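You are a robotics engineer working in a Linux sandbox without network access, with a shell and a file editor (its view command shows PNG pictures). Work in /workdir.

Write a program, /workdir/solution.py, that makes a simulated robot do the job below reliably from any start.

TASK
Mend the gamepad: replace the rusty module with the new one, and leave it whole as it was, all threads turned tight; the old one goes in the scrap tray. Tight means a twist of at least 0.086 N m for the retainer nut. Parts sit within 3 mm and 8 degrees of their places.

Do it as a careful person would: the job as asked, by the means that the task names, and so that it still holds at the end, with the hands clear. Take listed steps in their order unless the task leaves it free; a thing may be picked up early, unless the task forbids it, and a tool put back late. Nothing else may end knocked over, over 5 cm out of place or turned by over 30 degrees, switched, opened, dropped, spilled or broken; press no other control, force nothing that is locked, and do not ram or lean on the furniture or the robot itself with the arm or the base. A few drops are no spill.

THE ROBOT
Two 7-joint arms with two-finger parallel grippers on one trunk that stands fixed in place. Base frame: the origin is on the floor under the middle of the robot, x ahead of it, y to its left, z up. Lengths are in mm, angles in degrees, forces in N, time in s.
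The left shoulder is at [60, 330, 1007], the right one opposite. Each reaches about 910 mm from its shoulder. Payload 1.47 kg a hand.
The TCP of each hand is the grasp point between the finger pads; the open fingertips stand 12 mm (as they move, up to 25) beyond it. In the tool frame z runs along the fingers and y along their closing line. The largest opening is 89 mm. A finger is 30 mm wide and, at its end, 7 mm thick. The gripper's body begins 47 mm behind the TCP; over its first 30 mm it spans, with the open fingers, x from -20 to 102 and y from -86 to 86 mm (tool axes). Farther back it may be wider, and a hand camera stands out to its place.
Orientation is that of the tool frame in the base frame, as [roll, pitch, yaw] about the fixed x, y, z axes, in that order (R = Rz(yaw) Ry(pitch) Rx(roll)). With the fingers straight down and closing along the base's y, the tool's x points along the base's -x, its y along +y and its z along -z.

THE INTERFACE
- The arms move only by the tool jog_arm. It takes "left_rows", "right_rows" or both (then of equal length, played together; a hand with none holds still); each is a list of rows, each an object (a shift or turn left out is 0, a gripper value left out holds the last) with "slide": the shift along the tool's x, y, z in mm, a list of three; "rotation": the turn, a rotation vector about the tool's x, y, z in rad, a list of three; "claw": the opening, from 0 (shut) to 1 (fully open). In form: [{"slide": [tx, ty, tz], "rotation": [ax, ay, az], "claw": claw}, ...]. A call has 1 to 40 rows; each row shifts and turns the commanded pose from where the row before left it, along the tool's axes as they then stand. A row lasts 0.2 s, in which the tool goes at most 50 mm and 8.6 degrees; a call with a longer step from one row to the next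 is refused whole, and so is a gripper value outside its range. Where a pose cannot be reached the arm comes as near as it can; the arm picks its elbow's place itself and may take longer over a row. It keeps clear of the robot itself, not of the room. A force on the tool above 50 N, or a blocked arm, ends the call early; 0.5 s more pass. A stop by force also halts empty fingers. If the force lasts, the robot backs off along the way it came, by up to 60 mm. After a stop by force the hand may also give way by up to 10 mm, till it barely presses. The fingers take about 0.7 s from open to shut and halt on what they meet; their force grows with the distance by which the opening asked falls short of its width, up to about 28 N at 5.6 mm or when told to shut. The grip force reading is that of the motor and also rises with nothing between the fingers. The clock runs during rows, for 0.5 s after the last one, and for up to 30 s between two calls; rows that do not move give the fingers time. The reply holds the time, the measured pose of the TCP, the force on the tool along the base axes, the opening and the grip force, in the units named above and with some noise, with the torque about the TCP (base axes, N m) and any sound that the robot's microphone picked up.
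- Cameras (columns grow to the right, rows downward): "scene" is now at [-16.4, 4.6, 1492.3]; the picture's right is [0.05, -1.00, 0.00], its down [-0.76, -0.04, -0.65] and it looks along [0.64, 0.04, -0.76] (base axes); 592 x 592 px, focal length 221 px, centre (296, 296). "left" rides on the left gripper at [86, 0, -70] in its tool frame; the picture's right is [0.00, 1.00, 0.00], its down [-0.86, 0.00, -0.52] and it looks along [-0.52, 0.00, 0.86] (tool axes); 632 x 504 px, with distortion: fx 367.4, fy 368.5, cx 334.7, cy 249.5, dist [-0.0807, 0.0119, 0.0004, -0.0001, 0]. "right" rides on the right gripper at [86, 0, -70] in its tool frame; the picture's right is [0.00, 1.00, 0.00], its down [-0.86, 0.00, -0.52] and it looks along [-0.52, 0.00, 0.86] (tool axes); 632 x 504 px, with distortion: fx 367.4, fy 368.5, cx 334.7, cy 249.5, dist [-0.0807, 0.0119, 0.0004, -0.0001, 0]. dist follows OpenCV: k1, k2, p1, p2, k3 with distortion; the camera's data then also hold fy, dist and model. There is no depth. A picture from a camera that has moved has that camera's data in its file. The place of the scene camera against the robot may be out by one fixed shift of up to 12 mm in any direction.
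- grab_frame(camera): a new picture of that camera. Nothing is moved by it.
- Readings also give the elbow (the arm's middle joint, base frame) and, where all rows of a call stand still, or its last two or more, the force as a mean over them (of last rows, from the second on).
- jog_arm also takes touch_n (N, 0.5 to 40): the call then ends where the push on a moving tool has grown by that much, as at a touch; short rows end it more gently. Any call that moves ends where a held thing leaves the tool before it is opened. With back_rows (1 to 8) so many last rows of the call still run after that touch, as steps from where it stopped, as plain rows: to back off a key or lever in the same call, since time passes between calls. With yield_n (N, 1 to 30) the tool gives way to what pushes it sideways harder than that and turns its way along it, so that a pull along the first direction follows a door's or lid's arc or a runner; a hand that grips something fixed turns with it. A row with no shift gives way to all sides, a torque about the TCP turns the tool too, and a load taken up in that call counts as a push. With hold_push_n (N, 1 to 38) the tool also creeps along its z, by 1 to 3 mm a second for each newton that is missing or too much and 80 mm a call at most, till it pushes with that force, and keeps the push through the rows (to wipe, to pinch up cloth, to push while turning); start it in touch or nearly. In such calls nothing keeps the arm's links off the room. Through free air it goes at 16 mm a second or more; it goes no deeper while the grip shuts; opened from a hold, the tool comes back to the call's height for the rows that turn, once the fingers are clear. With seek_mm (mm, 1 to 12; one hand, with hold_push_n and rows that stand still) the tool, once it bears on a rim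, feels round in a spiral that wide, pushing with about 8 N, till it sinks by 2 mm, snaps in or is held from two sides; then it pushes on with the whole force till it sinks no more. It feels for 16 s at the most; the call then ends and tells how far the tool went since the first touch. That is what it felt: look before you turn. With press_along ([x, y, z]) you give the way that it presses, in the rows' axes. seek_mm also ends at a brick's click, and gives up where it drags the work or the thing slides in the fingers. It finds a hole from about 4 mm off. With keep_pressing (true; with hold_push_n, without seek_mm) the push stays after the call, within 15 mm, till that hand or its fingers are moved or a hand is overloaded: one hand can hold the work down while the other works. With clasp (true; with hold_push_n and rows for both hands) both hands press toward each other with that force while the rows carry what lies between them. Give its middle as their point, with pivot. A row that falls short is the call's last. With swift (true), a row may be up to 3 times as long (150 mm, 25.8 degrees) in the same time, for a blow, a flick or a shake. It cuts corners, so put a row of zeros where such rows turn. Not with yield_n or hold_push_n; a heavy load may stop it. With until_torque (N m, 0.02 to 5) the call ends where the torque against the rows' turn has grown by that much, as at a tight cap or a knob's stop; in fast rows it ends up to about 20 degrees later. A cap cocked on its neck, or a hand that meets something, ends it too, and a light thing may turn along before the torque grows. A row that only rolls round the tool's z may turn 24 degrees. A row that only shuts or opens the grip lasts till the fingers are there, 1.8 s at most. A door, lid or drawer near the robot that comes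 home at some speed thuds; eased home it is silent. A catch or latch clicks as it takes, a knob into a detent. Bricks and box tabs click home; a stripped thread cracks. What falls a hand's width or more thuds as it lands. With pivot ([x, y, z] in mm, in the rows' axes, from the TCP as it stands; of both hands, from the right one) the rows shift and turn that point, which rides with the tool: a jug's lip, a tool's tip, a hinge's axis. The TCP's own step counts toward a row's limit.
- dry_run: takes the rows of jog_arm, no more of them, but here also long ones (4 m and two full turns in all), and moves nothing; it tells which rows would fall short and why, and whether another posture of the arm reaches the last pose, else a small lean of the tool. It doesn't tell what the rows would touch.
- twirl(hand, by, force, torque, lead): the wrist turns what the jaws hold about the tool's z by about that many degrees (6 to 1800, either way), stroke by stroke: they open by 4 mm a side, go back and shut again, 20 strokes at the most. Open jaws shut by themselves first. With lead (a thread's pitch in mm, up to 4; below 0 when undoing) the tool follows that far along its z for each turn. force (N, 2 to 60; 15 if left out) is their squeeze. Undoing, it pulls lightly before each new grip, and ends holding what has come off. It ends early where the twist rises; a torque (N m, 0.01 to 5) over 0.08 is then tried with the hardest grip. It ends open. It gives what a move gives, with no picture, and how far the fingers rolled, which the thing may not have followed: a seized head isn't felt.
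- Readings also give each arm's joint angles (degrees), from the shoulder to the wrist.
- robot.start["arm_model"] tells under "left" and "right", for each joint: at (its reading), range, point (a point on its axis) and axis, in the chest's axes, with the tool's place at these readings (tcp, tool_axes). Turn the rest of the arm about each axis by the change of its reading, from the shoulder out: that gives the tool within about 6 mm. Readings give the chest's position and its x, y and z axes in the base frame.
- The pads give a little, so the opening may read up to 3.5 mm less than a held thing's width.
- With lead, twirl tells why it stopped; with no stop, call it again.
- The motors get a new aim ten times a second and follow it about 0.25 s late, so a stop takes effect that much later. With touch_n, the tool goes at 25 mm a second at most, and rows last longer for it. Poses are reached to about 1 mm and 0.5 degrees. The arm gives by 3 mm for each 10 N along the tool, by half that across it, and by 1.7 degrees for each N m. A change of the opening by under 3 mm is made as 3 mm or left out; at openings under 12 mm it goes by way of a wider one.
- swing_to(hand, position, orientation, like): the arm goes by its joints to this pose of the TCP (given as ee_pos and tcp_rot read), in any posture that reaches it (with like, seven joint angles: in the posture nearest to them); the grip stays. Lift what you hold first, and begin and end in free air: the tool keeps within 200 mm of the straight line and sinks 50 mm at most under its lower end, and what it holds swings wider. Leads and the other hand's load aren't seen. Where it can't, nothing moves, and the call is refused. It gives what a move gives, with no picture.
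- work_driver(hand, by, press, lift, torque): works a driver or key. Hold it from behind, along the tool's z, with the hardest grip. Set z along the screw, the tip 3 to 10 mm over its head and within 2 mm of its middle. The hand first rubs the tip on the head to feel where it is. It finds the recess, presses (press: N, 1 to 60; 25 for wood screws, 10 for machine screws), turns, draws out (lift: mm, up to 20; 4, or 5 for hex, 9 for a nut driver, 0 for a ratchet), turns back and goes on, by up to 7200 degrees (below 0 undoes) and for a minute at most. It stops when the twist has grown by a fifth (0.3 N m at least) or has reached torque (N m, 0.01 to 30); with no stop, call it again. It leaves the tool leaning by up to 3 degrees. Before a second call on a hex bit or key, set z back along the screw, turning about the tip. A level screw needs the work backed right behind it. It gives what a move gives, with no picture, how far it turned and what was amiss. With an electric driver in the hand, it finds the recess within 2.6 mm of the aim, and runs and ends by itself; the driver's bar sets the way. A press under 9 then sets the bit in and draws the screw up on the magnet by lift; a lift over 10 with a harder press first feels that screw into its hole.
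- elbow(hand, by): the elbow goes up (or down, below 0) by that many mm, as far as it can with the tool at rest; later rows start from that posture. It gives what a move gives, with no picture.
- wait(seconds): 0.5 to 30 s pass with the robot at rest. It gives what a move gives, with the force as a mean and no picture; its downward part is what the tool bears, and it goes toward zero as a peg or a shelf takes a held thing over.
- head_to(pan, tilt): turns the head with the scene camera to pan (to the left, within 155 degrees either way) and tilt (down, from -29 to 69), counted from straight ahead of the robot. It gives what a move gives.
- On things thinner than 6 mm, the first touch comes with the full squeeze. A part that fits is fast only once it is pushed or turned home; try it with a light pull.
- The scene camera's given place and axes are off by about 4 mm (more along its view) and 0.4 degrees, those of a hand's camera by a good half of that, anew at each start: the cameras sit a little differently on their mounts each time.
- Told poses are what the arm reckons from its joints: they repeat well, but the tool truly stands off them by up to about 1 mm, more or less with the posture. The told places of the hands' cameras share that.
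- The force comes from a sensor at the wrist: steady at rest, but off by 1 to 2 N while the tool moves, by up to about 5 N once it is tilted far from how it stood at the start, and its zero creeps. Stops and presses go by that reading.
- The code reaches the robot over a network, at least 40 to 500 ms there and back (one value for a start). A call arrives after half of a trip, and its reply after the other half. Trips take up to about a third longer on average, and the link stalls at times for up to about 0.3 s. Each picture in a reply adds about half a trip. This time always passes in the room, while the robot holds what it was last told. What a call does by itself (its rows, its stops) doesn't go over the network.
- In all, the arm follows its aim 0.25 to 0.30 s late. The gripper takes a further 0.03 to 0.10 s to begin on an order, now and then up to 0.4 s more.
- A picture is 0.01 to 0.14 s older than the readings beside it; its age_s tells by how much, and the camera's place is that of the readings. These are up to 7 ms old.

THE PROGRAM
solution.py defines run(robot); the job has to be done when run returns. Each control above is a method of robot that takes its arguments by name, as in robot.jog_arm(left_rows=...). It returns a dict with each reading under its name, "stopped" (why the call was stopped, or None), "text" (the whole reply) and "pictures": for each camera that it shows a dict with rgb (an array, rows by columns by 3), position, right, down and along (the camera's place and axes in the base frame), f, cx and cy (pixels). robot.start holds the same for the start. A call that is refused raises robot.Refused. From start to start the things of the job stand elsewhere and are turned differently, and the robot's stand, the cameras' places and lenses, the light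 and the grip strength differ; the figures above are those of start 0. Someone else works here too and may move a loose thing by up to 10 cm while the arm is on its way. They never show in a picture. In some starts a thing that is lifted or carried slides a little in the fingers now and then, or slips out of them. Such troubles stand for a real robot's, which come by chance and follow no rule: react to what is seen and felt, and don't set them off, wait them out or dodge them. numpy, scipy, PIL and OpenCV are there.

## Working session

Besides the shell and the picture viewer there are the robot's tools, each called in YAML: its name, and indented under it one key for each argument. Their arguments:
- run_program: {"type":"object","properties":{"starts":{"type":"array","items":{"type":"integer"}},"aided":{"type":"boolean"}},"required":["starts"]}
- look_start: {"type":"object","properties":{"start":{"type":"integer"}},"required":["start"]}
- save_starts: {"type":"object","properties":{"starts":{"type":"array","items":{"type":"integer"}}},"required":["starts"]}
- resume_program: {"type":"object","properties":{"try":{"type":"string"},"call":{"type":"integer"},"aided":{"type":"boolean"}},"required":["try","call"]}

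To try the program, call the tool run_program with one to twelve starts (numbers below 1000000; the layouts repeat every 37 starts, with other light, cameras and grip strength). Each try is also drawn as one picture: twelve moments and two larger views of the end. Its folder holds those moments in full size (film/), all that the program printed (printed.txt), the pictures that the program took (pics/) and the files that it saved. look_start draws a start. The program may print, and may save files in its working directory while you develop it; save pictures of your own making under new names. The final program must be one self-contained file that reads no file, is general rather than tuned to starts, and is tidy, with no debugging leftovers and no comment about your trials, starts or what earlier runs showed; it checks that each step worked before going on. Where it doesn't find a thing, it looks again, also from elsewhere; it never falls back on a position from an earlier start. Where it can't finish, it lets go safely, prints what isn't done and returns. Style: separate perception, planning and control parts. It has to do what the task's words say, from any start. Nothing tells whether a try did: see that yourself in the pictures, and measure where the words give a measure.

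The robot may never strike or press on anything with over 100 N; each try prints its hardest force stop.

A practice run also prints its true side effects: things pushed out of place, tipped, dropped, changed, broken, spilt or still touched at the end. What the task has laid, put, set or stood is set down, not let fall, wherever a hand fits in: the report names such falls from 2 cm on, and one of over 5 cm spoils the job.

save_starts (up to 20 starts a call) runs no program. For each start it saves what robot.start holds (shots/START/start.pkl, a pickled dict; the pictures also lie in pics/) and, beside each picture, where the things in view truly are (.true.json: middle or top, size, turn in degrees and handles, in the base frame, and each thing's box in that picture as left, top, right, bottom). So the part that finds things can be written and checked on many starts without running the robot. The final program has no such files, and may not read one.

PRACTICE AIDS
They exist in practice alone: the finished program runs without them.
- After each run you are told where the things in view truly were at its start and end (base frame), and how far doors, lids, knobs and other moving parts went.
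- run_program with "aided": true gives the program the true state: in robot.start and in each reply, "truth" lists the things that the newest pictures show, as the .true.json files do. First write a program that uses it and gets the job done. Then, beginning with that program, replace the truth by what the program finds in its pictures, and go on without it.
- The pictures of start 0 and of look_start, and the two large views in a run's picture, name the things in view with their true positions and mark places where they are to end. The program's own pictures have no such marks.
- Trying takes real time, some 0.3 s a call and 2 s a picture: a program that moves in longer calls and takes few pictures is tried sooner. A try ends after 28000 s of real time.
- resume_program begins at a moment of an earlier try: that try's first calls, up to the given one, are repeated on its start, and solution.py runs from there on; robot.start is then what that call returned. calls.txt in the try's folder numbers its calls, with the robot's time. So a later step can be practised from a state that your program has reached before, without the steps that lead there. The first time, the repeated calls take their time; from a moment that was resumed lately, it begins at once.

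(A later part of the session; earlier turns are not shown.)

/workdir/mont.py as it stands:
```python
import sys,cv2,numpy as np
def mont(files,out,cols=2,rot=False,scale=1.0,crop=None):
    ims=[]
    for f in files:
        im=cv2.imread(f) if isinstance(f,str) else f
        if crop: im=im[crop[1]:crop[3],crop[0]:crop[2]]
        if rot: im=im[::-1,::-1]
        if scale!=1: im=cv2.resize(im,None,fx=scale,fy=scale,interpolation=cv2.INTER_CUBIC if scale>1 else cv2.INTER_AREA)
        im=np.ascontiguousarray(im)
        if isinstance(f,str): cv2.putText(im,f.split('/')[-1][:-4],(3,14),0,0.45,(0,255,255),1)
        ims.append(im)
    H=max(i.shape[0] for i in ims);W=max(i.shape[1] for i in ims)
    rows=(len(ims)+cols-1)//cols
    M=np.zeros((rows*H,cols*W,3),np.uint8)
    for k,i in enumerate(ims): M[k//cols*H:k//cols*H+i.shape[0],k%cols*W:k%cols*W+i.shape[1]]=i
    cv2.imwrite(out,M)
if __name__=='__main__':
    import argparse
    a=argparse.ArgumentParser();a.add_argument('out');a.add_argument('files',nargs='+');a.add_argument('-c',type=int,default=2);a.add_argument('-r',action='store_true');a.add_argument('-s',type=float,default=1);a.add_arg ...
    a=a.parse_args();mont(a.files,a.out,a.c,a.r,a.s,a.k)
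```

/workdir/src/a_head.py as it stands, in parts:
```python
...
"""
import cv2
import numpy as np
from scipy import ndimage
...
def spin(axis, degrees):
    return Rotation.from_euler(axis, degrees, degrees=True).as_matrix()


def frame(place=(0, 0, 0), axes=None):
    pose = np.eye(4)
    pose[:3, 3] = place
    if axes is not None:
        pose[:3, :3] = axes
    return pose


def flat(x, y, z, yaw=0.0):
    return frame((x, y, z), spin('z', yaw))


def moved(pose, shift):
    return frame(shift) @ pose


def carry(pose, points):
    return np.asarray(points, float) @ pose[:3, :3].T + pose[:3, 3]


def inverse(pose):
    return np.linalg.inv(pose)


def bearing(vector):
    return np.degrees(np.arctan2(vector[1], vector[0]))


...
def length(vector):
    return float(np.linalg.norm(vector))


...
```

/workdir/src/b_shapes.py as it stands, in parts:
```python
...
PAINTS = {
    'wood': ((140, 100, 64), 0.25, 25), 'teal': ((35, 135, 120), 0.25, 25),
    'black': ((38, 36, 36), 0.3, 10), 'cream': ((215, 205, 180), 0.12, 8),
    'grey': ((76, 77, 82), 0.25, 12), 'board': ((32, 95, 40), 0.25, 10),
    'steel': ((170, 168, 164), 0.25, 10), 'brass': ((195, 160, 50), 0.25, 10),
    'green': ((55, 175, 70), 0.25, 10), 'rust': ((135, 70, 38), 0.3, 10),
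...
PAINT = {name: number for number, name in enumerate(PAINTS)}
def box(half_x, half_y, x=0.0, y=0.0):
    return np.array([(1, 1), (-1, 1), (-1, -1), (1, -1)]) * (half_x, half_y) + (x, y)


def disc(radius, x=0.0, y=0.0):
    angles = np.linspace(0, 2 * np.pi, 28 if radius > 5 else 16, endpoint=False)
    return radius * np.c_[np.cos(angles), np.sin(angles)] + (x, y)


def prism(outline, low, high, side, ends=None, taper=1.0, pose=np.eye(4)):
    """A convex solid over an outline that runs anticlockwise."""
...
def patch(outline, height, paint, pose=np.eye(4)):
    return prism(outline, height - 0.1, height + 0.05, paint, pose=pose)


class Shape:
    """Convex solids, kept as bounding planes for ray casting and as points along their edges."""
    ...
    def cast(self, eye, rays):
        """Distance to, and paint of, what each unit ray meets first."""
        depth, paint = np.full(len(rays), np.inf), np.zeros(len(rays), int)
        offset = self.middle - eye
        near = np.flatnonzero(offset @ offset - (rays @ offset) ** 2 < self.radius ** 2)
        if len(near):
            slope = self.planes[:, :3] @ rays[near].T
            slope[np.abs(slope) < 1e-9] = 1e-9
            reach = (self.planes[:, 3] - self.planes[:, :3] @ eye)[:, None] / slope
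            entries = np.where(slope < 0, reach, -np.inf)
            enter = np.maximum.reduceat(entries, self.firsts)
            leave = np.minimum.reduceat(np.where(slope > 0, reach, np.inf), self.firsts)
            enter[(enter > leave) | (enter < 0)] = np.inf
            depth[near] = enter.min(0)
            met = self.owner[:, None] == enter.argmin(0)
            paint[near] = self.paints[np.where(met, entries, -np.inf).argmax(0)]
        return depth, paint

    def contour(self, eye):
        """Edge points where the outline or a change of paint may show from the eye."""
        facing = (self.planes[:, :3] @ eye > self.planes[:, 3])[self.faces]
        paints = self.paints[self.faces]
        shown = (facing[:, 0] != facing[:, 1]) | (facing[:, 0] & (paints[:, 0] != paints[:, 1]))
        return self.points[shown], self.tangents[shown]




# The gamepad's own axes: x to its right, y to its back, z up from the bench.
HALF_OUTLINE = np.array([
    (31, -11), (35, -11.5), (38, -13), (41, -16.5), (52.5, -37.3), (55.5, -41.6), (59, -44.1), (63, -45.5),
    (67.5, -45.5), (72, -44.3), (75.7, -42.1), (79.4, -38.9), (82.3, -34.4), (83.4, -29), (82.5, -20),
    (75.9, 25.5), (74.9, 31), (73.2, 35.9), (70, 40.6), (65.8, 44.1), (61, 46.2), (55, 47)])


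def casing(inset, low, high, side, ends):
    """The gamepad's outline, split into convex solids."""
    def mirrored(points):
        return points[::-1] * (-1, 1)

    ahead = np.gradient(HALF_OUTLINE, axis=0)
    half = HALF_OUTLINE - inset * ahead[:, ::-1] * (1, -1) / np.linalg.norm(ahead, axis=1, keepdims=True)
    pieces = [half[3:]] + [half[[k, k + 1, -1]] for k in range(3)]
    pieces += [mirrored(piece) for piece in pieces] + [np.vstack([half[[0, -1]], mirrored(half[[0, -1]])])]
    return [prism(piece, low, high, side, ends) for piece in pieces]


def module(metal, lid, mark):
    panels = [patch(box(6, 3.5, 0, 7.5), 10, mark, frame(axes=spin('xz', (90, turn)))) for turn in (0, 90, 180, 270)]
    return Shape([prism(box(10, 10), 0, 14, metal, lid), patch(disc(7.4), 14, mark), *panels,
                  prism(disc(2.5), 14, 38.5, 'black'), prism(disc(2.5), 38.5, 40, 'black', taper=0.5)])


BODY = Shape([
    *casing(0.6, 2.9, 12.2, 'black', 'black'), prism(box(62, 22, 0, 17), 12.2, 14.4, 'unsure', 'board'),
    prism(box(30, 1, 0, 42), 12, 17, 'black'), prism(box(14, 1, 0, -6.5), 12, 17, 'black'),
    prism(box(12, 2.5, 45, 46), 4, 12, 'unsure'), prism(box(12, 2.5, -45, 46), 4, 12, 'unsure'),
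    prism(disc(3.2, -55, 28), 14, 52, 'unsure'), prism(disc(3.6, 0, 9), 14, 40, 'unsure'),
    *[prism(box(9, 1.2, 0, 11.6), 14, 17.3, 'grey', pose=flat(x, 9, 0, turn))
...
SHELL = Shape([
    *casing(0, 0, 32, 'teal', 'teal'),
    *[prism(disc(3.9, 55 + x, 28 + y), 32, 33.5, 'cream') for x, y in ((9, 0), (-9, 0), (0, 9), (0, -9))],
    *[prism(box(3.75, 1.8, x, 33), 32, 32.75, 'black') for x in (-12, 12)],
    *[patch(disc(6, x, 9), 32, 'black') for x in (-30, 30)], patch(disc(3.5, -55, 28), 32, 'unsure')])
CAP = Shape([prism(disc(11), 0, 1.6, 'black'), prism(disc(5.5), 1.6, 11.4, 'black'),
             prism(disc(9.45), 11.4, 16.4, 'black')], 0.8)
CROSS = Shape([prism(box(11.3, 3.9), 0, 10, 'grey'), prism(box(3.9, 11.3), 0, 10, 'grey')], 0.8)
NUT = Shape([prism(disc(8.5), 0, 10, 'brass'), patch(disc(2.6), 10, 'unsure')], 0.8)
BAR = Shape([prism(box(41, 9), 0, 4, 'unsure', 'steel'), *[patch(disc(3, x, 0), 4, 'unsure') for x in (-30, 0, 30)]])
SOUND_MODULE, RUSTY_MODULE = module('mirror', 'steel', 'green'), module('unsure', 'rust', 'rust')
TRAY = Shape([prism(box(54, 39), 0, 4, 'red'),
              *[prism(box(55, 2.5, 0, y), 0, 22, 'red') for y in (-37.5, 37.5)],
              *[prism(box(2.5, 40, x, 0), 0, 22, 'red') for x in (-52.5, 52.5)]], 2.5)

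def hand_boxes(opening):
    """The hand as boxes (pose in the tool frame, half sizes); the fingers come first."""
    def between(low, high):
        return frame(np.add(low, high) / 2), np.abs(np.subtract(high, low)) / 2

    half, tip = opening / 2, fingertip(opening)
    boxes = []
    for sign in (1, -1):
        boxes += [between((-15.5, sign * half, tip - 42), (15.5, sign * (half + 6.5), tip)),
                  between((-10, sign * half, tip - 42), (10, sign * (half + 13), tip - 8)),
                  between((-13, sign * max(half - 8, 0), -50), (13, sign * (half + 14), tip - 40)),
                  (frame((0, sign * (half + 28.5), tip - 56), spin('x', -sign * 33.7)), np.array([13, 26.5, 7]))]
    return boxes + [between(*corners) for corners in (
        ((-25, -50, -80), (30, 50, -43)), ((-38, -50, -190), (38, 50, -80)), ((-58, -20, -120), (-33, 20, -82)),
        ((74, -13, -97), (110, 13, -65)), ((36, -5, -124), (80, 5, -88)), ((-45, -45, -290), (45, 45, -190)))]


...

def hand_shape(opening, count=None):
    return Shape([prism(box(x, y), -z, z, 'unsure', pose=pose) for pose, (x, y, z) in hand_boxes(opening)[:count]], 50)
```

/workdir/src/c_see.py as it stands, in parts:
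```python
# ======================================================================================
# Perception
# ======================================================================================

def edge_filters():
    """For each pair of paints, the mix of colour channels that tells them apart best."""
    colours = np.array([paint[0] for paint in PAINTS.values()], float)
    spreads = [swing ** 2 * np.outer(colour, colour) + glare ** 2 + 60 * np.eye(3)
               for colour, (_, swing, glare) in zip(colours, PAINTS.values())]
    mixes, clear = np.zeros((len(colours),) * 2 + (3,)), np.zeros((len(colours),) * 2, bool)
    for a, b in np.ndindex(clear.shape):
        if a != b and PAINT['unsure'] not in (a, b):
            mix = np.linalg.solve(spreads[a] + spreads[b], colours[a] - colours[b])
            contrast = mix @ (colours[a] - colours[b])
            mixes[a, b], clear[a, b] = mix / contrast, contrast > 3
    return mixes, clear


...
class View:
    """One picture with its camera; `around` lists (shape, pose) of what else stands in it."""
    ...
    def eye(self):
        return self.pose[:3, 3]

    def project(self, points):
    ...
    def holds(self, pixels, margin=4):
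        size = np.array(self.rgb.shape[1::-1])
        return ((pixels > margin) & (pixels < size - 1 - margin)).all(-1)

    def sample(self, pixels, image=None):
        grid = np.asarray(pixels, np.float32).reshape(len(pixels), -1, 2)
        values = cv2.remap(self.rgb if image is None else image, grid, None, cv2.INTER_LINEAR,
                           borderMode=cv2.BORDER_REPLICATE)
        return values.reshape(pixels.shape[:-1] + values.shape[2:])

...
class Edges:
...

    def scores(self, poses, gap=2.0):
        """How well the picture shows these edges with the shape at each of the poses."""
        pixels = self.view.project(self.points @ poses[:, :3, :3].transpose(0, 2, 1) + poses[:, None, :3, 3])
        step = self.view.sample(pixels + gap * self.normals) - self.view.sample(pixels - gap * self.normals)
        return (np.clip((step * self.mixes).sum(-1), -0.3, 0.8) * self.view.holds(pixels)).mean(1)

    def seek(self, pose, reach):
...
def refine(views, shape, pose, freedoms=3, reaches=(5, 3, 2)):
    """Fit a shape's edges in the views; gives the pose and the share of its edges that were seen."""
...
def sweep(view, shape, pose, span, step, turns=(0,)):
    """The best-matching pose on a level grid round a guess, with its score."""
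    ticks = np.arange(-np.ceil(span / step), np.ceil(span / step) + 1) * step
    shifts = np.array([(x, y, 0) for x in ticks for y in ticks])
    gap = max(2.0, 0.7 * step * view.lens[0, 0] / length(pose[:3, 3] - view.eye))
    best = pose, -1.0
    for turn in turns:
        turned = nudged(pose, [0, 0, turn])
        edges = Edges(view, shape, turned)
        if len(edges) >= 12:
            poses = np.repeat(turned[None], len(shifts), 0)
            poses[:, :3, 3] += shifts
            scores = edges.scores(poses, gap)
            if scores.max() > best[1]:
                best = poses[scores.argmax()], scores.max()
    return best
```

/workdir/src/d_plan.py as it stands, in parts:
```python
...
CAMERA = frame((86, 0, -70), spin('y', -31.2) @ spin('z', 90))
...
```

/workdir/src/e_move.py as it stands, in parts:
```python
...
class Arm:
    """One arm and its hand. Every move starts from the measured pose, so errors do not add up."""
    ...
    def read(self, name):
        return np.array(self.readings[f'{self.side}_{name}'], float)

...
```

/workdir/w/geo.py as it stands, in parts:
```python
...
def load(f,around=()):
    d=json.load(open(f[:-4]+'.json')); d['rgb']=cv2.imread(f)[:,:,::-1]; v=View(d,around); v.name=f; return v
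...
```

View /workdir/v/a.png

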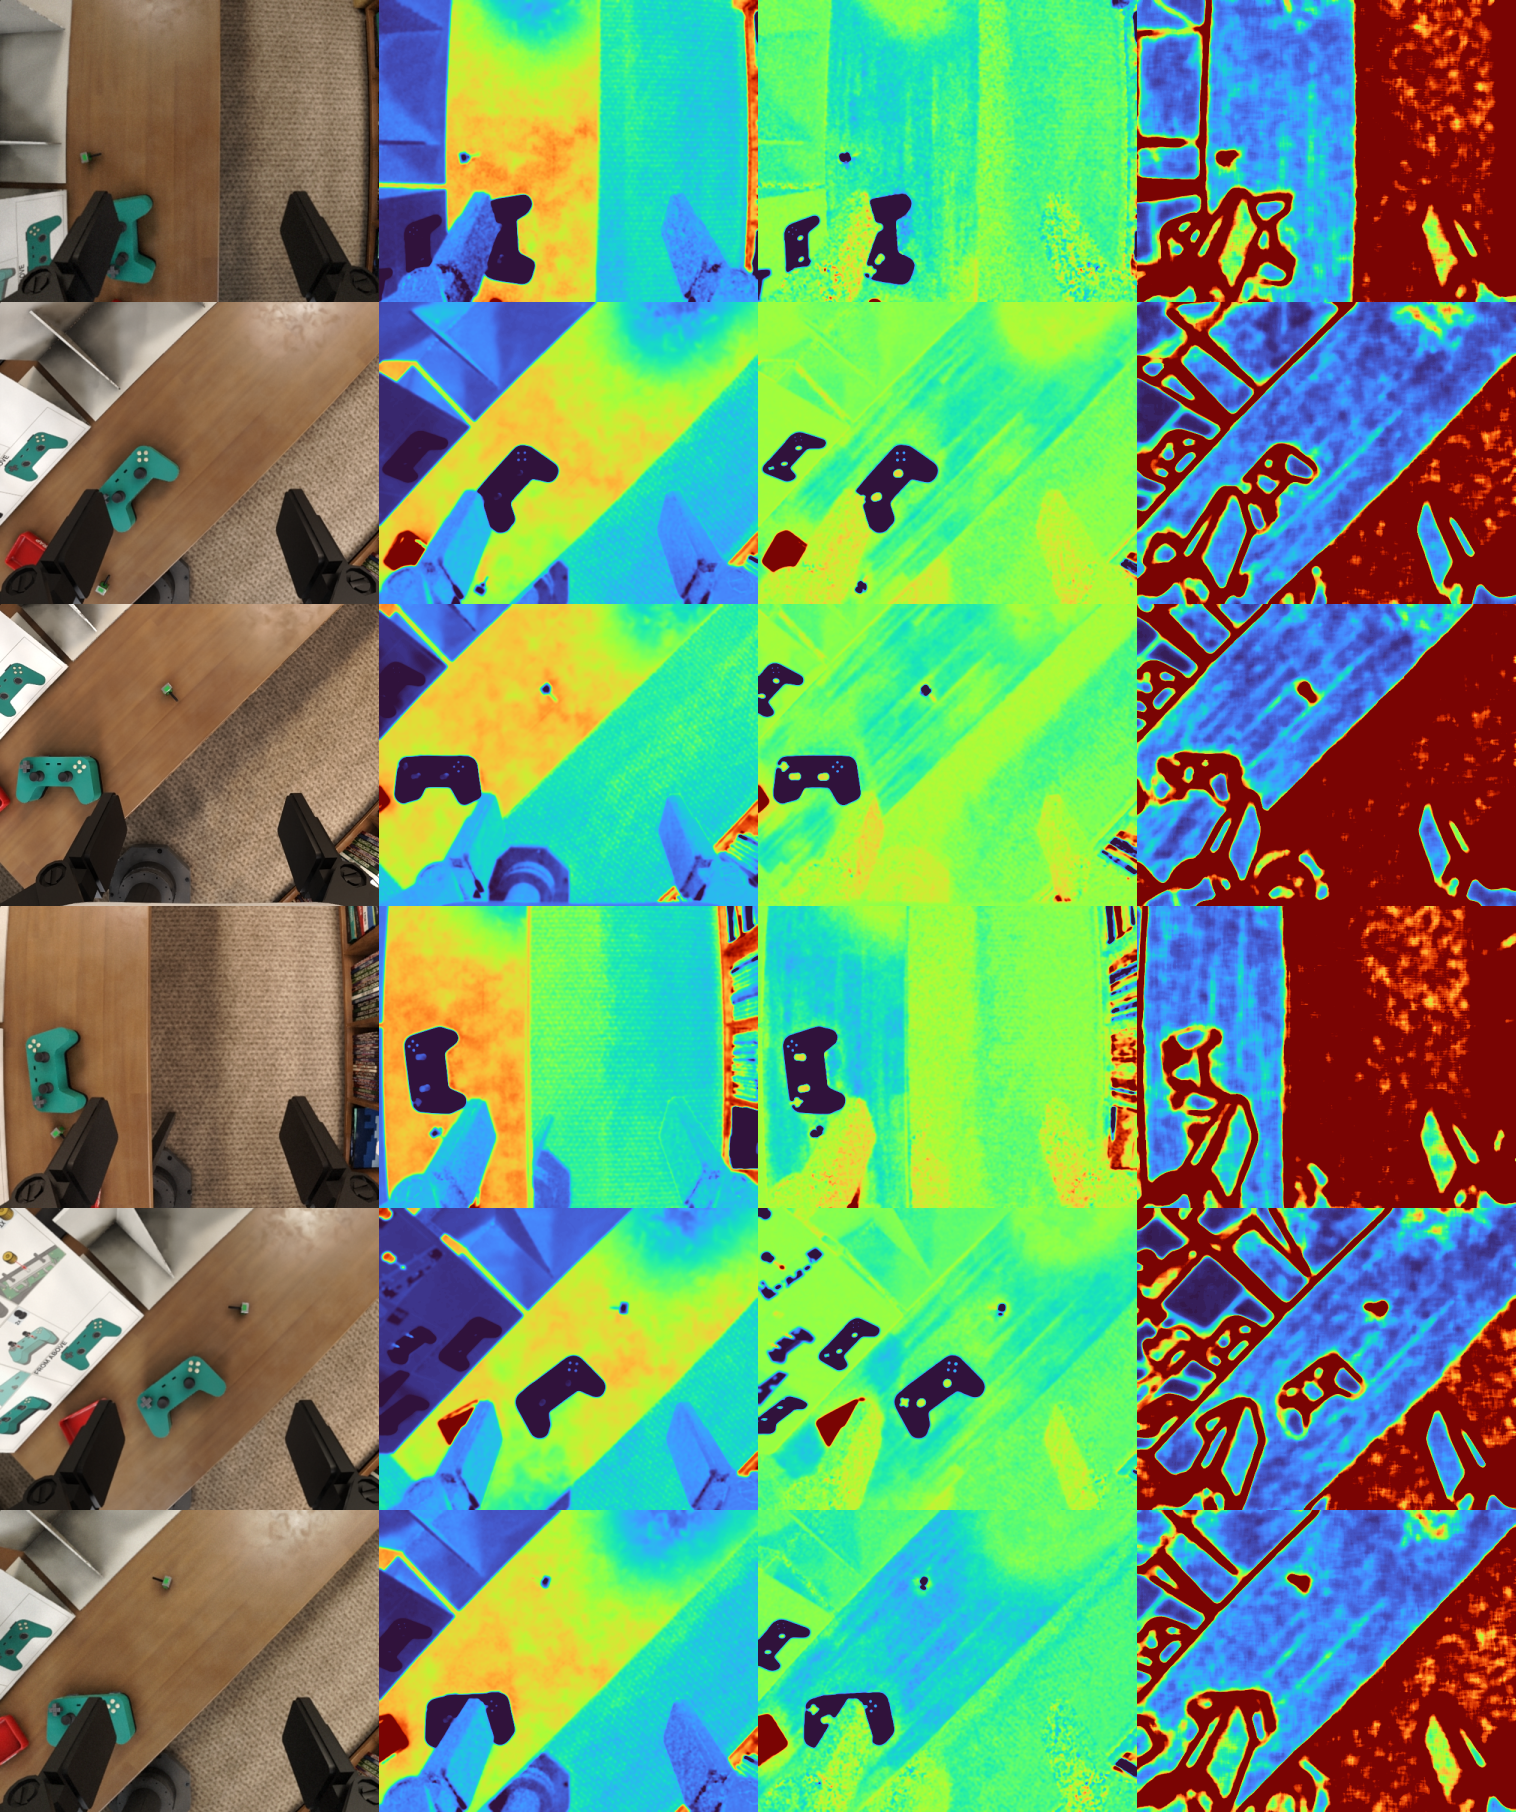

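```bash
cd /workdir; python3 - <<'E'
s=open('src/b_shapes.py').read()
old=s[s.index("def module("):s.index("BODY = Shape")]
new='''def module(metal, lid, mark, lying=False):
    """A stick module; its metal sides mirror the bench, but for the one that faces up when it lies."""
    sides = [frame(axes=spin('xz', (90, turn))) for turn in (0, 90, 180, 270)]
    return Shape([prism(box(10, 10), 0, 14, metal, lid), patch(disc(7.4), 14, mark),
                  *[patch(box(10, 7, 0, 7), 10, lid, side) for side in sides[3:] if lying],
                  *[patch(box(6, 3.5, 0, 7.5), 10.05, mark, side) for side in sides],
                  prism(disc(2.5), 14, 38.5, 'black'), prism(disc(2.5), 38.5, 40, 'black', taper=0.5)], 0.8)


'''
s=s.replace(old,new)
s=s.replace("SOUND_MODULE, RUSTY_MODULE = module('mirror', 'steel', 'green'), module('unsure', 'rust', 'rust')\n","SOUND_MODULE, RUSTY_MODULE = module('mirror', 'steel', 'green'), module('unsure', 'rust', 'rust')\nLYING_MODULE = module('mirror', 'steel', 'green', lying=True)\n")
s=s.replace('''

def hand_boxes''','''
# For each thing: its shape, the paint that gives it away, and the turn after which it looks the same.
KINDS = {'pad': (BODY, 'teal', 360), 'tray': (TRAY, 'red', 180), 'shell': (SHELL, 'teal', 360),
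         'cap': (CAP, 'black', 0), 'cross': (CROSS, 'grey', 90), 'nut': (NUT, 'brass', 0),
         'bar': (BAR, 'steel', 180), 'module': (SOUND_MODULE, 'green', 90)}
SEATS = {'left module': flat(-30, 9, 14), 'right module': flat(30, 9, 14), 'bar': flat(0, 9, 28),
         'nut': flat(0, 9, 32), 'shell': flat(0, 0, 14), 'cross': flat(-55, 28, 46.2),
         'left cap': flat(-30, 9, 46.4), 'right cap': flat(30, 9, 46.4)}
ON_ITS_SIDE = frame((-7, 0, 10), spin('y', 90))


def kind(name):
    return name.split()[-1]


@lru_cache
def assembly(parts):
    """The gamepad with these (name, shape) parts in their seats, less what the shell hides."""
    solids = list(BODY.solids)
    for name, shape in parts:
        solids += [(carry(SEATS[name], low), carry(SEATS[name], high), *paints) for low, high, *paints in shape.solids]
    if 'shell' in dict(parts):
        solids = [solid for solid in solids if not 14 < solid[1][:, 2].max() < 45]
    return Shape(solids, 1.6)


def hand_boxes''')
s=s.replace("def hand_shape(opening, count=None):","@lru_cache\ndef hand_shape(opening, count=None):")
open('src/b_shapes.py','w').write(s)
s=open('src/a_head.py').read().replace('import cv2\n','from functools import cached_property, lru_cache\n\nimport cv2\n'); open('src/a_head.py','w').write(s)
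s=open('src/c_see.py').read()
old=s[s.index("def edge_filters"):s.index("    mixes, clear")]
new='''COLOURS = np.array([paint[0] for paint in PAINTS.values()], float)
SPREADS = [swing ** 2 * np.outer(colour, colour) + glare ** 2 + 60 * np.eye(3)
           for colour, swing, glare in PAINTS.values()]


def edge_filters():
    """For each pair of paints, the mix of colour channels that tells them apart best."""
'''
s=s.replace(old,new).replace("len(colours)","len(COLOURS)").replace("spreads[a] + spreads[b], colours[a] - colours[b]","SPREADS[a] + SPREADS[b], COLOURS[a] - COLOURS[b]").replace("(colours[a] - colours[b])","(COLOURS[a] - COLOURS[b])").replace("# Perception\n# ======================================================================================\n\n\n","# Perception\n# ======================================================================================\n\n")
s=s.replace('''        return depth, paint


class Edges''','''        return depth, paint

    def covered(self, things, margin):
        """Mask of the pixels that the things cover, grown by a margin."""
        mask = np.zeros(self.rgb.shape[:2], np.uint8)
        for shape, pose in things:
            for low, high, _, _ in shape.solids:
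                points = carry(pose, np.vstack([low, high]))
                if ((points - self.eye) @ self.pose[:3, 2] > 5).all():
                    cv2.fillConvexPoly(mask, cv2.convexHull(self.project(points).round().astype(np.int32)), 1)
        return cv2.dilate(mask, np.ones((2 * margin + 1,) * 2, np.uint8)) > 0

    def on_level(self, pixels, height):
        rays = self.rays(pixels)
        return self.eye + rays * (height - self.eye[2]) / np.minimum(rays[:, 2:], -0.05)

    def surfaces(self):
        """Masks of bare wood and of paper; the carpet is told from wood by its pile."""
        red, green, blue = np.log(cv2.GaussianBlur(self.rgb, (0, 0), 1.5) + 5).transpose(2, 0, 1)
        shade = np.log(self.rgb.mean(2) + 5)
        ripple = np.abs(cv2.GaussianBlur(shade, (0, 0), 1.3) - cv2.GaussianBlur(shade, (0, 0), 3))
        smooth = cv2.medianBlur(np.clip(ripple * 4000, 0, 255).astype(np.uint8), 15) < 65
        plain = smooth & (np.abs(red - 2 * green + blue) < 0.22)
        return plain & (red - blue > 0.38) & (red > np.log(55)), plain & (red - blue < 0.3) & (green > np.log(95))

    @cached_property
    def paints(self):
        """The likeliest paint of each pixel."""
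        names = [PAINT[name] for name in ('wood', 'teal', 'black', 'grey', 'board', 'steel', 'brass', 'green', 'red')]
        rgb = cv2.GaussianBlur(self.rgb, (0, 0), 0.8)
        costs = [(((rgb - COLOURS[k]) @ np.linalg.inv(SPREADS[k])) * (rgb - COLOURS[k])).sum(2)
                 + np.linalg.slogdet(SPREADS[k])[1] for k in names]
        return np.take(names, np.argmin(costs, 0))


class Edges''')
s=s.replace('''    def scores(self, poses, gap=2.0):
        """How well the picture shows these edges with the shape at each of the poses."""
        pixels = self.view.project(self.points @ poses[:, :3, :3].transpose(0, 2, 1) + poses[:, None, :3, 3])
        step = self.view.sample(pixels + gap * self.normals) - self.view.sample(pixels - gap * self.normals)
        return (np.clip((step * self.mixes).sum(-1), -0.3, 0.8) * self.view.holds(pixels)).mean(1)
''','''    def scores(self, pose, shifts, gap):
        """How well the picture shows these edges with the shape shifted by each of the shifts."""
        some = slice(None, None, 1 + len(self) // 150)
        pixels = self.view.project(carry(pose, self.points[some]) + shifts[:, None])
        across = gap * self.normals[some]
        step = self.view.sample(pixels + across) - self.view.sample(pixels - across)
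        return (np.clip((step * self.mixes[some]).sum(-1), -0.3, 0.8) * self.view.holds(pixels)).mean(1)
''')
s=s.replace('''            poses = np.repeat(turned[None], len(shifts), 0)
            poses[:, :3, 3] += shifts
            scores = edges.scores(poses, gap)
            if scores.max() > best[1]:
                best = poses[scores.argmax()], scores.max()
''','''            scores = edges.scores(turned, shifts, gap)
            if scores.max() > best[1]:
                best = moved(turned, shifts[scores.argmax()]), scores.max()
''')
s=s.rstrip('\n')+'''


def guesses(view, shape, rest, paint, symmetry):
    """Poses at which the view may show the shape, resting as in `rest`, where its paint is seen."""
    middle = carry(rest, shape.middle)
    scale = view.lens[0, 0] / (view.eye[2] - middle[2])
    mask = (view.paints == PAINT[paint]) & ~view.covered(view.around, 2)
    _, _, stats, centres = cv2.connectedComponentsWithStats(mask.astype(np.uint8))
    areas = stats[1:, cv2.CC_STAT_AREA] / (scale * shape.radius) ** 2
    least = 0.02 if paint == 'green' else 0.15
    for centre in centres[1:][(areas > least) & (areas < 5)]:
        yield moved(rest, view.on_level([centre], middle[2])[0] - middle)


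def match(view, shape, guess, symmetry):
    """The best pose near a rough guess, at any turn."""
    turns = np.arange(0, symmetry or 1, 15)
    offset = frame(carry(guess, shape.middle) * (1, 1, 0))
    step = np.clip(shape.radius / 16, 1.5, 5)
    return max((sweep(view, shape, offset @ flat(0, 0, 0, turn) @ inverse(offset) @ guess, 8 * step, step)
                for turn in turns), key=lambda found: found[1])
'''
open('src/c_see.py','w').write(s)
E
cat > w/m2.py <<'E'
from geo import *
import time,re
def views_of(r):
    vs=[load(f) for f in sorted(glob.glob(r+'/pics/*_right.png'))[1:5]]
    for v in vs: v.around=[(hand_shape(89,8),v.told@inverse(CAMERA))]
    wood=np.median(np.vstack([v.rgb[v.surfaces()[0]] for v in vs]),0)
    for v in vs: v.rgb*=(COLOURS[0]/wood).astype(np.float32)
    return vs,wood
def truth(r):
    s=int(r.split('start')[1])%37; T={}
    for f in glob.glob(f'/workdir/shots/{s}/pics/*.true.json'):
        for t in json.load(open(f))['things']:
            if 'centre' in t: T[t['name']]=t['centre'],t['yaw']
    return T
if __name__=='__main__':
  ims=[]
  for r in sorted(glob.glob('/workdir/runs/02[12]_start*')):
    vs,wood=views_of(r); T=truth(r); print(r[-11:],wood)
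    PAD=assembly(tuple((n,KINDS[kind(n)][0]) for n in SEATS))
    for name,shape,rest,paint,sym in(('gamepad body',PAD,np.eye(4),'teal',360),('scrap tray',TRAY,np.eye(4),'red',180),('module',LYING_MODULE,ON_ITS_SIDE,'green',360)):
        t=time.time(); out=[]
        for v in vs:
            for g in guesses(v,shape,flat(0,0,740)@rest,paint,sym):
                near=name in T and length(carry(g,shape.middle)[:2]-T[name][0][:2])<40
                if near or len(out)<3:
                    p,sc=match(v,shape,g,sym); p,sh=refine(vs,shape,p) if sc>.3 else (p,0)
                    out.append((round(sh,2),round(float(sc),2),near,p))
        out.sort(key=lambda o:-o[0]); p=out[0][3]
        print('  ',name,len(out),[o[:2] for o in out if o[2]],'|',[o[:2] for o in out if not o[2]],carry(p,shape.middle)[:2].round(),round(bearing(p[:3,2 if name=='module' else 0])),T.get(name),round(time.time()-t,1))
        for v in vs: v.around.append((shape,p))
E
cd w; python3 m2.py 2>&1 | sed 's/np.float64//g' | head -50
```

```text
021_start34 [121.  86.  57.]
   gamepad body 6 [(0.91, 0.51), (0.91, 0.5), (0.91, 0.58), (0.91, 0.53)] | [(0, 0.12), (0, 0.11)] [ 543. -135.] 2 ([545.0, -138.0, 766.0], 2.0) 29.3
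   scrap tray 3 [(0.48, 0.51), (0.48, 0.4)] | [(0, 0.22)] [332. -99.] 151 ([333.0, -101.0, 751.0], -29.0) 0.4
   module 4 [(0.84, 0.47), (0.84, 0.6), (0.57, 0.38), (0.55, 0.36)] | [] [707. -53.] -76 ([709.0, -53.0, 750.0], -76.0) 1.4
/022_start0 [126.  93.  61.]
   gamepad body 6 [(0.81, 0.62), (0.81, 0.57), (0.81, 0.59), (0.81, 0.56)] | [(0, 0.11), (0, 0.12)] [638. -48.] -58 ([634.0, -49.0, 766.0], -58.0) 33.5
   scrap tray 4 [(0.44, 0.4), (0.43, 0.39), (0.43, 0.38), (0.43, 0.37)] | [] [506.  95.] 57 ([503.0, 95.0, 751.0], -124.0) 0.8
   module 2 [(0.74, 0.46), (0.74, 0.42)] | [] [785. -92.] -171 ([783.0, -92.0, 750.0], -171.0) 0.6
022_start14 [135.  98.  67.]
   gamepad body 6 [(0.74, 0.64), (0.74, 0.45), (0.74, 0.47), (0.74, 0.58)] | [(0, 0.13), (0, 0.15)] [ 654. -153.] -43 ([653.0, -159.0, 766.0], -43.0) 31.5
   scrap tray 4 [(0.48, 0.4), (0.47, 0.44), (0.47, 0.33), (0.47, 0.3)] | [] [487.  76.] 56 ([488.0, 71.0, 751.0], 56.0) 0.7
   module 3 [(0.65, 0.55), (0.65, 0.55), (0.43, 0.37)] | [] [444. -79.] -27 ([444.0, -82.0, 750.0], -29.0) 1.4
022_start15 [123.  88.  60.]
   gamepad body 6 [(0.43, 0.47), (0.43, 0.35), (0, 0.28), (0, 0.27)] | [(0, 0.15), (0, 0.11)] [512.  41.] -35 ([513.0, 38.0, 766.0], -35.0) 30.6
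   scrap tray 4 [(0.37, 0.61), (0.37, 0.52), (0.37, 0.48), (0.36, 0.44)] | [] [ 608. -128.] 148 ([612.0, -126.0, 751.0], -32.0) 0.7
   module 4 [(0.46, 0.48), (0.46, 0.59), (0.37, 0.44), (0.37, 0.51)] | [] [ 726. -191.] -131 ([729.0, -188.0, 750.0], -130.0) 1.9
022_start21 [146. 103.  68.]
   gamepad body 6 [(0.52, 0.63), (0.52, 0.57), (0.52, 0.71), (0.52, 0.6)] | [(0, 0.1), (0, 0.11)] [669.  14.] -90 ([668.0, 15.0, 766.0], -90.0) 32.5
   scrap tray 3 [(0.28, 0.34), (0.27, 0.41), (0, 0.3)] | [] [623. 229.] 135 ([609.0, 215.0, 751.0], -50.0) 0.5
   module 2 [(0.5, 0.65), (0.42, 0.56)] | [] [ 844. -214.] -138 ([848.0, -215.0, 750.0], -138.0) 0.9
022_start23 [145. 107.  72.]
   gamepad body 6 [(0.55, 0.3), (0.55, 0.33), (0.55, 0.36), (0.55, 0.44)] | [(0, 0.13), (0, 0.09)] [ 671. -223.] -19 ([669.0, -225.0, 766.0], -19.0) 31.7
   scrap tray 3 [(0.47, 0.34), (0.47, 0.3), (0, 0.29)] | [] [544. -77.] 100 ([541.0, -78.0, 751.0], 100.0) 0.4
   module 1 [(0.61, 0.38)] | [] [ 619. -350.] 39 ([617.0, -349.0, 750.0], 41.0) 0.4
022_start26 [140.  98.  62.]
   gamepad body 6 [(0.78, 0.35), (0, 0.28), (0, 0.27), (0, 0.26)] | [(0, 0.15), (0, 0.15)] [691.  16.] 7 ([693.0, 12.0, 766.0], 7.0) 26.1
   scrap tray 3 [(0, 0.29), (0, 0.26), (0, 0.26)] | [] [431. -18.] 165 ([432.0, -22.0, 751.0], -9.0) 0.3
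   module 4 [(0.74, 0.41), (0.73, 0.46), (0.73, 0.54), (0.73, 0.48)] | [] [553.  16.] -136 ([554.0, 15.0, 750.0], -136.0) 1.4
/022_start3 [140.  96.  61.]
   gamepad body 6 [(0.57, 0.54), (0.57, 0.6), (0.57, 0.53), (0.57, 0.34)] | [(0, 0.16), (0, 0.09)] [523.   8.] -58 ([522.0, 7.0, 766.0], -59.0) 27.9
   scrap tray 4 [(0.5, 0.35), (0.5, 0.3), (0.21, 0.32), (0, 0.28)] | [] [634.  83.] 129 ([633.0, 81.0, 751.0], -51.0) 0.9
   module 2 [(0.6, 0.4), (0.6, 0.39)] | [] [842. -87.] -156 ([839.0, -87.0, 750.0], -156.0) 0.7
022_start36 [134.  98.  67.]
   gamepad body 6 [(0.66, 0.32), (0, 0.23), (0, 0.28), (0, 0.28)] | [(0, 0.17), (0, 0.11)] [ 649. -239.] -54 ([649.0, -238.0, 766.0], -53.0) 21.9
   scrap tray 3 [(0.52, 0.39), (0.52, 0.46), (0.52, 0.41)] | [] [577. -50.] 117 ([578.0, -48.0, 751.0], -63.0) 0.5
   module 2 [(0.75, 0.39), (0.49, 0.34)] | [] [ 821. -356.] 84 ([822.0, -354.0, 750.0], 84.0) 0.7
/022_start4 [128.  97.  70.]
   gamepad body 6 [(0.71, 0.37), (0, 0.3), (0, 0.24), (0, 0.3)] | [(0, 0.12), (0, 0.17)] [ 702. -155.] -126 ([699.0, -158.0, 766.0], -127.0) 23.4
   scrap tray 4 [(0.52, 0.36), (0.51, 0.41), (0.51, 0.43), (0.51, 0.39)] | [] [571.   1.] -4 ([570.0, -2.0, 751.0], 176.0) 0.6
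   module 3 [(0.66, 0.34), (0.66, 0.44), (0.66, 0.45)] | [] [654. -84.] -130 ([653.0, -87.0, 750.0], -131.0) 2.6
022_start48 [135. 101.  67.]
   gamepad body 5 [(0.42, 0.49), (0.42, 0.38), (0.42, 0.45)] | [(0, 0.11), (0, 0.13)] [603. -60.] -87 ([599.0, -63.0, 766.0], -87.0) 24.1
   scrap tray 4 [(0.41, 0.35), (0.4, 0.39), (0.4, 0.41), (0.4, 0.34)] | [] [541. 165.] 121 ([538.0, 158.0, 751.0], -56.0) 0.7
   module 1 [(0.58, 0.46)] | [] [ 883. -199.] 70 ([877.0, -203.0, 750.0], 70.0) 0.4
```

```bash
cd /workdir/w; python3 - <<'E'
from geo import *
import pickle
for s in range(0,37,5):
    d=pickle.load(open(f'../shots/{s}/start.pkl','rb')); a=Arm(None,'right',d); v=View(d['pictures']['right']); T=inverse(a.pose)@v.told
    print(T[:3,3].round(2),Rotation.from_matrix(CAMERA[:3,:3].T@T[:3,:3]).as_rotvec(degrees=True).round(2),v.lens[0].round(1),v.warp[:2])
E
cd ..; grep -h -E "^(grip|down|press|  pull)" runs/010_start0/printed.txt | cut -c1-210 | head -34; tail -22 runs/015_start0/printed.txt | cut -c1-220
```

```text
[ 86.4  -0.4 -70.2] [0.01 0.03 0.06] [367.4   0.  334.7] [-0.0807  0.0119]
[ 86.08  -0.4  -70.35] [0.07 0.06 0.07] [367.4   0.  334.7] [-0.0807  0.0119]
[ 86.1  -0.4 -70.3] [ 0.08 -0.02 -0.06] [367.4   0.  334.7] [-0.0807  0.0119]
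[ 8.605e+01 -5.000e-02 -7.040e+01] [-0.01 -0.08  0.09] [367.4   0.  334.7] [-0.0807  0.0119]
[ 86.2  -0.2 -70.4] [ 0.05  0.07 -0.06] [367.4   0.  334.7] [-0.0807  0.0119]
[ 8.60e+01 -5.00e-02 -7.03e+01] [-0.02 -0.06  0.05] [367.4   0.  334.7] [-0.0807  0.0119]
[ 86.2   -0.35 -70.2 ] [0.12 0.01 0.01] [367.4   0.  334.7] [-0.0807  0.0119]
[ 86.    -0.25 -70.3 ] [0.06 0.05 0.04] [367.4   0.  334.7] [-0.0807  0.0119]
down left t 8.7 p [579.2, -0.8, 807.5] r [130.1, -0.1, 75.1] F [-0.6, -0.3, 0.3] M [0.02, -0.07, 0.08] w 0.0 gf 22.6 stop  row 8 (left hand): the force on the tool changed  []
press left t 10.4 p [579.1, -0.7, 807.1] r [129.2, 0.3, 75.2] F [-13.2, 7.9, 29.6] M [0.16, 0.07, 0.1] w 0.0 gf 22.8 stop  []
grip right t 23.8 p [626.3, -18.7, 822.6] r [-179.9, -0.3, -58.6] F [3.7, -1.0, 0.4] M [-0.06, 0.0, -0.02] w 18.9 gf 28.3 stop  []
  pull [626.3, -18.7, 822.6] [6.7, 0.8, -4.4] [579.7, -1.0, 807.0] [-12.1, 6.9, 29.0] None False
  pull [626.3, -19.1, 822.6] [8.8, 1.1, -8.6] [579.8, -1.2, 807.0] [-11.9, 6.6, 29.0] None False
  pull [626.0, -21.0, 822.4] [9.1, -0.6, -12.5] [580.3, -2.0, 806.7] [-11.4, 6.0, 29.0] None False
  pull [625.7, -21.7, 822.9] [8.0, -1.8, -15.2] [580.3, -2.3, 806.8] [-11.3, 5.6, 29.2] None False
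  pull [624.7, -18.9, 836.6] [-0.4, 0.3, 0.1] [580.4, -2.7, 806.7] [-11.1, 5.0, 29.7] None True
down right t 36.7 p [663.9, -172.5, 777.1] r [179.9, -0.1, -57.9] F [-0.9, -0.4, 1.6] M [0.01, 0.03, 0.01] w 18.9 gf 27.6 stop  row 8 (right hand): the force on the tool changed []
grip right t 37.9 p [663.8, -172.4, 776.9] r [180.0, -0.1, -57.9] F [0.1, 0.0, 0.4] M [0.0, 0.01, 0.0] w 35.5 gf 0.0 stop  []
grip right t 44.4 p [628.6, 13.0, 816.3] r [179.2, 0.4, -58.2] F [-2.0, -1.1, 6.8] M [-0.28, 0.57, -0.16] w 23.3 gf 27.5 stop  []
  pull [628.7, 12.8, 816.4] [-6.6, -1.7, 5.0] [580.8, -3.1, 806.5] [-10.8, 6.0, 31.7] None False
  pull [628.8, 12.7, 816.5] [-4.8, -1.3, 0.8] [580.8, -3.1, 806.6] [-10.9, 6.4, 32.1] None False
  pull [628.8, 13.2, 820.6] [-3.3, -2.8, -0.3] [581.1, -2.9, 806.6] [-9.5, 4.7, 29.9] None True
down right t 54.5 p [705.7, -145.2, 770.1] r [-180.0, 0.0, -58.0] F [0.3, 0.0, 1.6] M [0.0, -0.03, 0.0] w 23.3 gf 28.3 stop  row 6 (right hand): the force on the tool changed []
grip right t 55.7 p [705.7, -145.1, 769.8] r [-180.0, 0.0, -58.0] F [0.1, -0.1, 0.3] M [0.01, 0.03, 0.0] w 35.9 gf 0.1 stop  []
down left t 63.0 p [617.8, -40.4, 807.8] r [130.1, 0.2, 79.8] F [-0.5, -0.1, 0.4] M [0.02, -0.08, 0.06] w 0.0 gf 22.6 stop  row 8 (left hand): the force on the tool changed  []
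press left t 64.7 p [617.7, -40.3, 807.1] r [129.2, 0.6, 79.9] F [-14.2, 7.4, 30.7] M [0.12, 0.06, 0.05] w 0.0 gf 22.7 stop  []
grip right t 69.0 p [655.2, -72.1, 820.6] r [179.5, -0.1, -58.2] F [-9.5, -4.8, 3.8] M [-0.05, 0.12, -0.02] w 18.9 gf 27.6 stop  []
  pull [655.5, -72.2, 820.6] [-7.3, -3.7, -0.4] [618.5, -40.6, 807.3] [-11.5, 6.0, 29.6] None False
  pull [655.6, -72.2, 820.6] [-2.3, -2.5, -5.7] [618.6, -40.7, 807.3] [-11.6, 6.1, 29.8] None False
  pull [655.7, -72.2, 820.6] [-0.7, -2.4, -12.0] [618.7, -40.5, 807.2] [-11.5, 5.9, 29.9] None False
  pull [656.6, -72.1, 820.6] [2.3, -1.7, -18.5] [619.5, -41.0, 807.2] [-10.4, 5.3, 29.6] None False
  pull [658.5, -70.0, 836.1] [0.1, 0.1, 0.2] [619.9, -41.0, 807.2] [-8.8, 4.6, 28.5] None True
down right t 81.3 p [685.4, -206.2, 774.0] r [180.0, -0.1, -58.0] F [-0.9, -0.4, 1.6] M [-0.01, 0.0, 0.0] w 18.9 gf 27.6 stop  row 9 (right hand): the force on the tool changed []
grip right t 82.5 p [685.3, -206.9, 774.0] r [-179.9, -0.1, -58.0] F [-0.1, 0.1, 0.0] M [-0.01, -0.02, 0.0] w 35.5 gf 0.1 stop  []
grip right t 94.3 p [648.8, -39.0, 789.4] r [-180.0, 0.1, -58.0] F [0.2, 0.4, 0.2] M [-0.06, 0.03, 0.01] w 59.2 gf 28.0 stop  []
  pull [648.4, -39.0, 791.1] [0.3, 0.2, -3.2] [501.3, 79.0, 957.0] [-0.7, -0.5, -0.1] None False
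  pull [648.8, -38.9, 794.4] [-0.2, 0.1, -2.9] [501.3, 79.0, 957.0] [-0.7, -0.5, -0.3] None False
  pull [648.8, -39.1, 798.3] [-0.1, 0.1, -2.9] [501.3, 79.0, 957.0] [-0.5, -0.4, -0.1] None False
  pull [648.8, -38.8, 801.4] [-0.2, -0.2, -3.0] [501.3, 79.0, 957.0] [-0.9, -0.5, -0.1] None False
stroke right t 200.3 p [641.2, -44.9, 800.4] r [179.7, 0.2, 61.2] F [-2.0, -2.1, 0.3] M [-0.16, -0.03, -0.01] w 15.5 gf 28.4 stop  []
   test right t 201.9 p [641.1, -44.9, 800.5] r [179.7, 0.1, 60.9] F [3.4, 0.3, -7.4] M [-0.14, -0.12, -0.02] w 15.5 gf 27.8 stop  []
stroke right t 208.9 p [641.1, -44.6, 800.4] r [179.6, 0.3, 61.1] F [0.8, -1.8, 0.2] M [-0.02, 0.01, 0.01] w 15.5 gf 28.2 stop  []
   test right t 210.4 p [641.0, -44.5, 800.5] r [179.5, 0.4, 60.9] F [3.2, -0.9, -4.2] M [-0.05, -0.07, -0.01] w 15.5 gf 28.4 stop  []
stroke right t 217.2 p [641.3, -45.2, 800.9] r [179.8, 0.3, 61.2] F [-2.3, -2.6, 3.1] M [-0.14, 0.01, -0.01] w 15.5 gf 27.4 stop  []
   test right t 218.8 p [641.3, -45.1, 801.0] r [179.8, 0.3, 60.9] F [0.0, -2.1, -6.0] M [-0.12, -0.04, 0.02] w 15.5 gf 28.6 stop  []
    gamepad body [634.0, -49.0, 766.0] local [-0.1, -0.2, 766.0] [166.0, 94.0, 52.0] -59.0 0 [740.0, 793.0]
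    retainer nut [642.0, -45.0, 780.0] local [0.6, 8.7, 780.0] [17.0, 17.0, 10.0] 128.0 0 [775.0, 785.0]
stroke right t 226.1 p [641.8, -44.3, 800.8] r [179.7, 0.4, 60.9] F [1.0, -0.5, 2.1] M [-0.06, -0.11, 0.01] w 15.5 gf 28.3 stop  []
   test right t 227.6 p [641.7, -44.4, 800.9] r [179.7, 0.5, 60.8] F [4.1, 1.3, -4.0] M [0.0, -0.19, -0.01] w 15.5 gf 28.2 stop  []
stroke right t 234.4 p [641.3, -44.7, 800.9] r [179.7, 0.2, 61.0] F [0.7, -2.4, 2.1] M [-0.03, -0.05, 0.01] w 15.5 gf 27.8 stop  []
   test right t 236.0 p [641.2, -44.6, 801.0] r [179.6, 0.3, 61.0] F [3.9, -0.9, -3.8] M [-0.01, -0.14, -0.02] w 15.5 gf 28.2 stop  []
stroke right t 242.8 p [641.1, -45.2, 800.9] r [179.8, 0.2, 61.3] F [-2.5, -2.3, 2.9] M [-0.15, -0.02, -0.01] w 15.5 gf 27.9 stop  []
   test right t 244.4 p [641.1, -45.0, 801.1] r [179.8, 0.3, 61.0] F [-0.5, -2.0, -7.0] M [-0.03, -0.03, 0.0] w 15.5 gf 27.7 stop  []
    gamepad body [634.0, -49.0, 766.0] local [-0.1, -0.2, 766.0] [166.0, 94.0, 52.0] -59.0 0 [740.0, 793.0]
    retainer nut [641.0, -45.0, 781.0] local [0.1, 7.9, 781.0] [17.0, 17.0, 10.0] -52.0 0 [776.0, 786.0]
stroke right t 252.0 p [641.3, -44.7, 800.8] r [179.7, 0.2, 60.9] F [0.9, -2.1, 1.7] M [-0.17, -0.03, -0.01] w 15.5 gf 28.5 stop  []
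   test right t 253.5 p [641.2, -44.7, 800.9] r [179.7, 0.2, 60.9] F [4.1, -0.4, -4.0] M [-0.12, -0.12, -0.02] w 15.5 gf 27.9 stop  []
stroke right t 260.4 p [641.2, -44.5, 800.7] r [179.8, 0.2, 60.9] F [0.0, -2.2, 1.0] M [-0.06, 0.01, 0.0] w 15.5 gf 27.2 stop  []
   test right t 263.0 p [641.8, -45.3, 802.9] r [179.9, 0.1, 60.7] F [0.2, 0.2, 0.1] M [-0.03, 0.03, 0.0] w 15.5 gf 27.9 stop  []
    gamepad body [634.0, -49.0, 766.0] local [-0.1, -0.2, 766.0] [166.0, 94.0, 52.0] -59.0 0 [740.0, 792.0]
    retainer nut [641.0, -45.0, 784.0] local [0.1, 7.9, 784.0] [17.0, 17.0, 10.0] -52.0 0 [779.0, 789.0]
```

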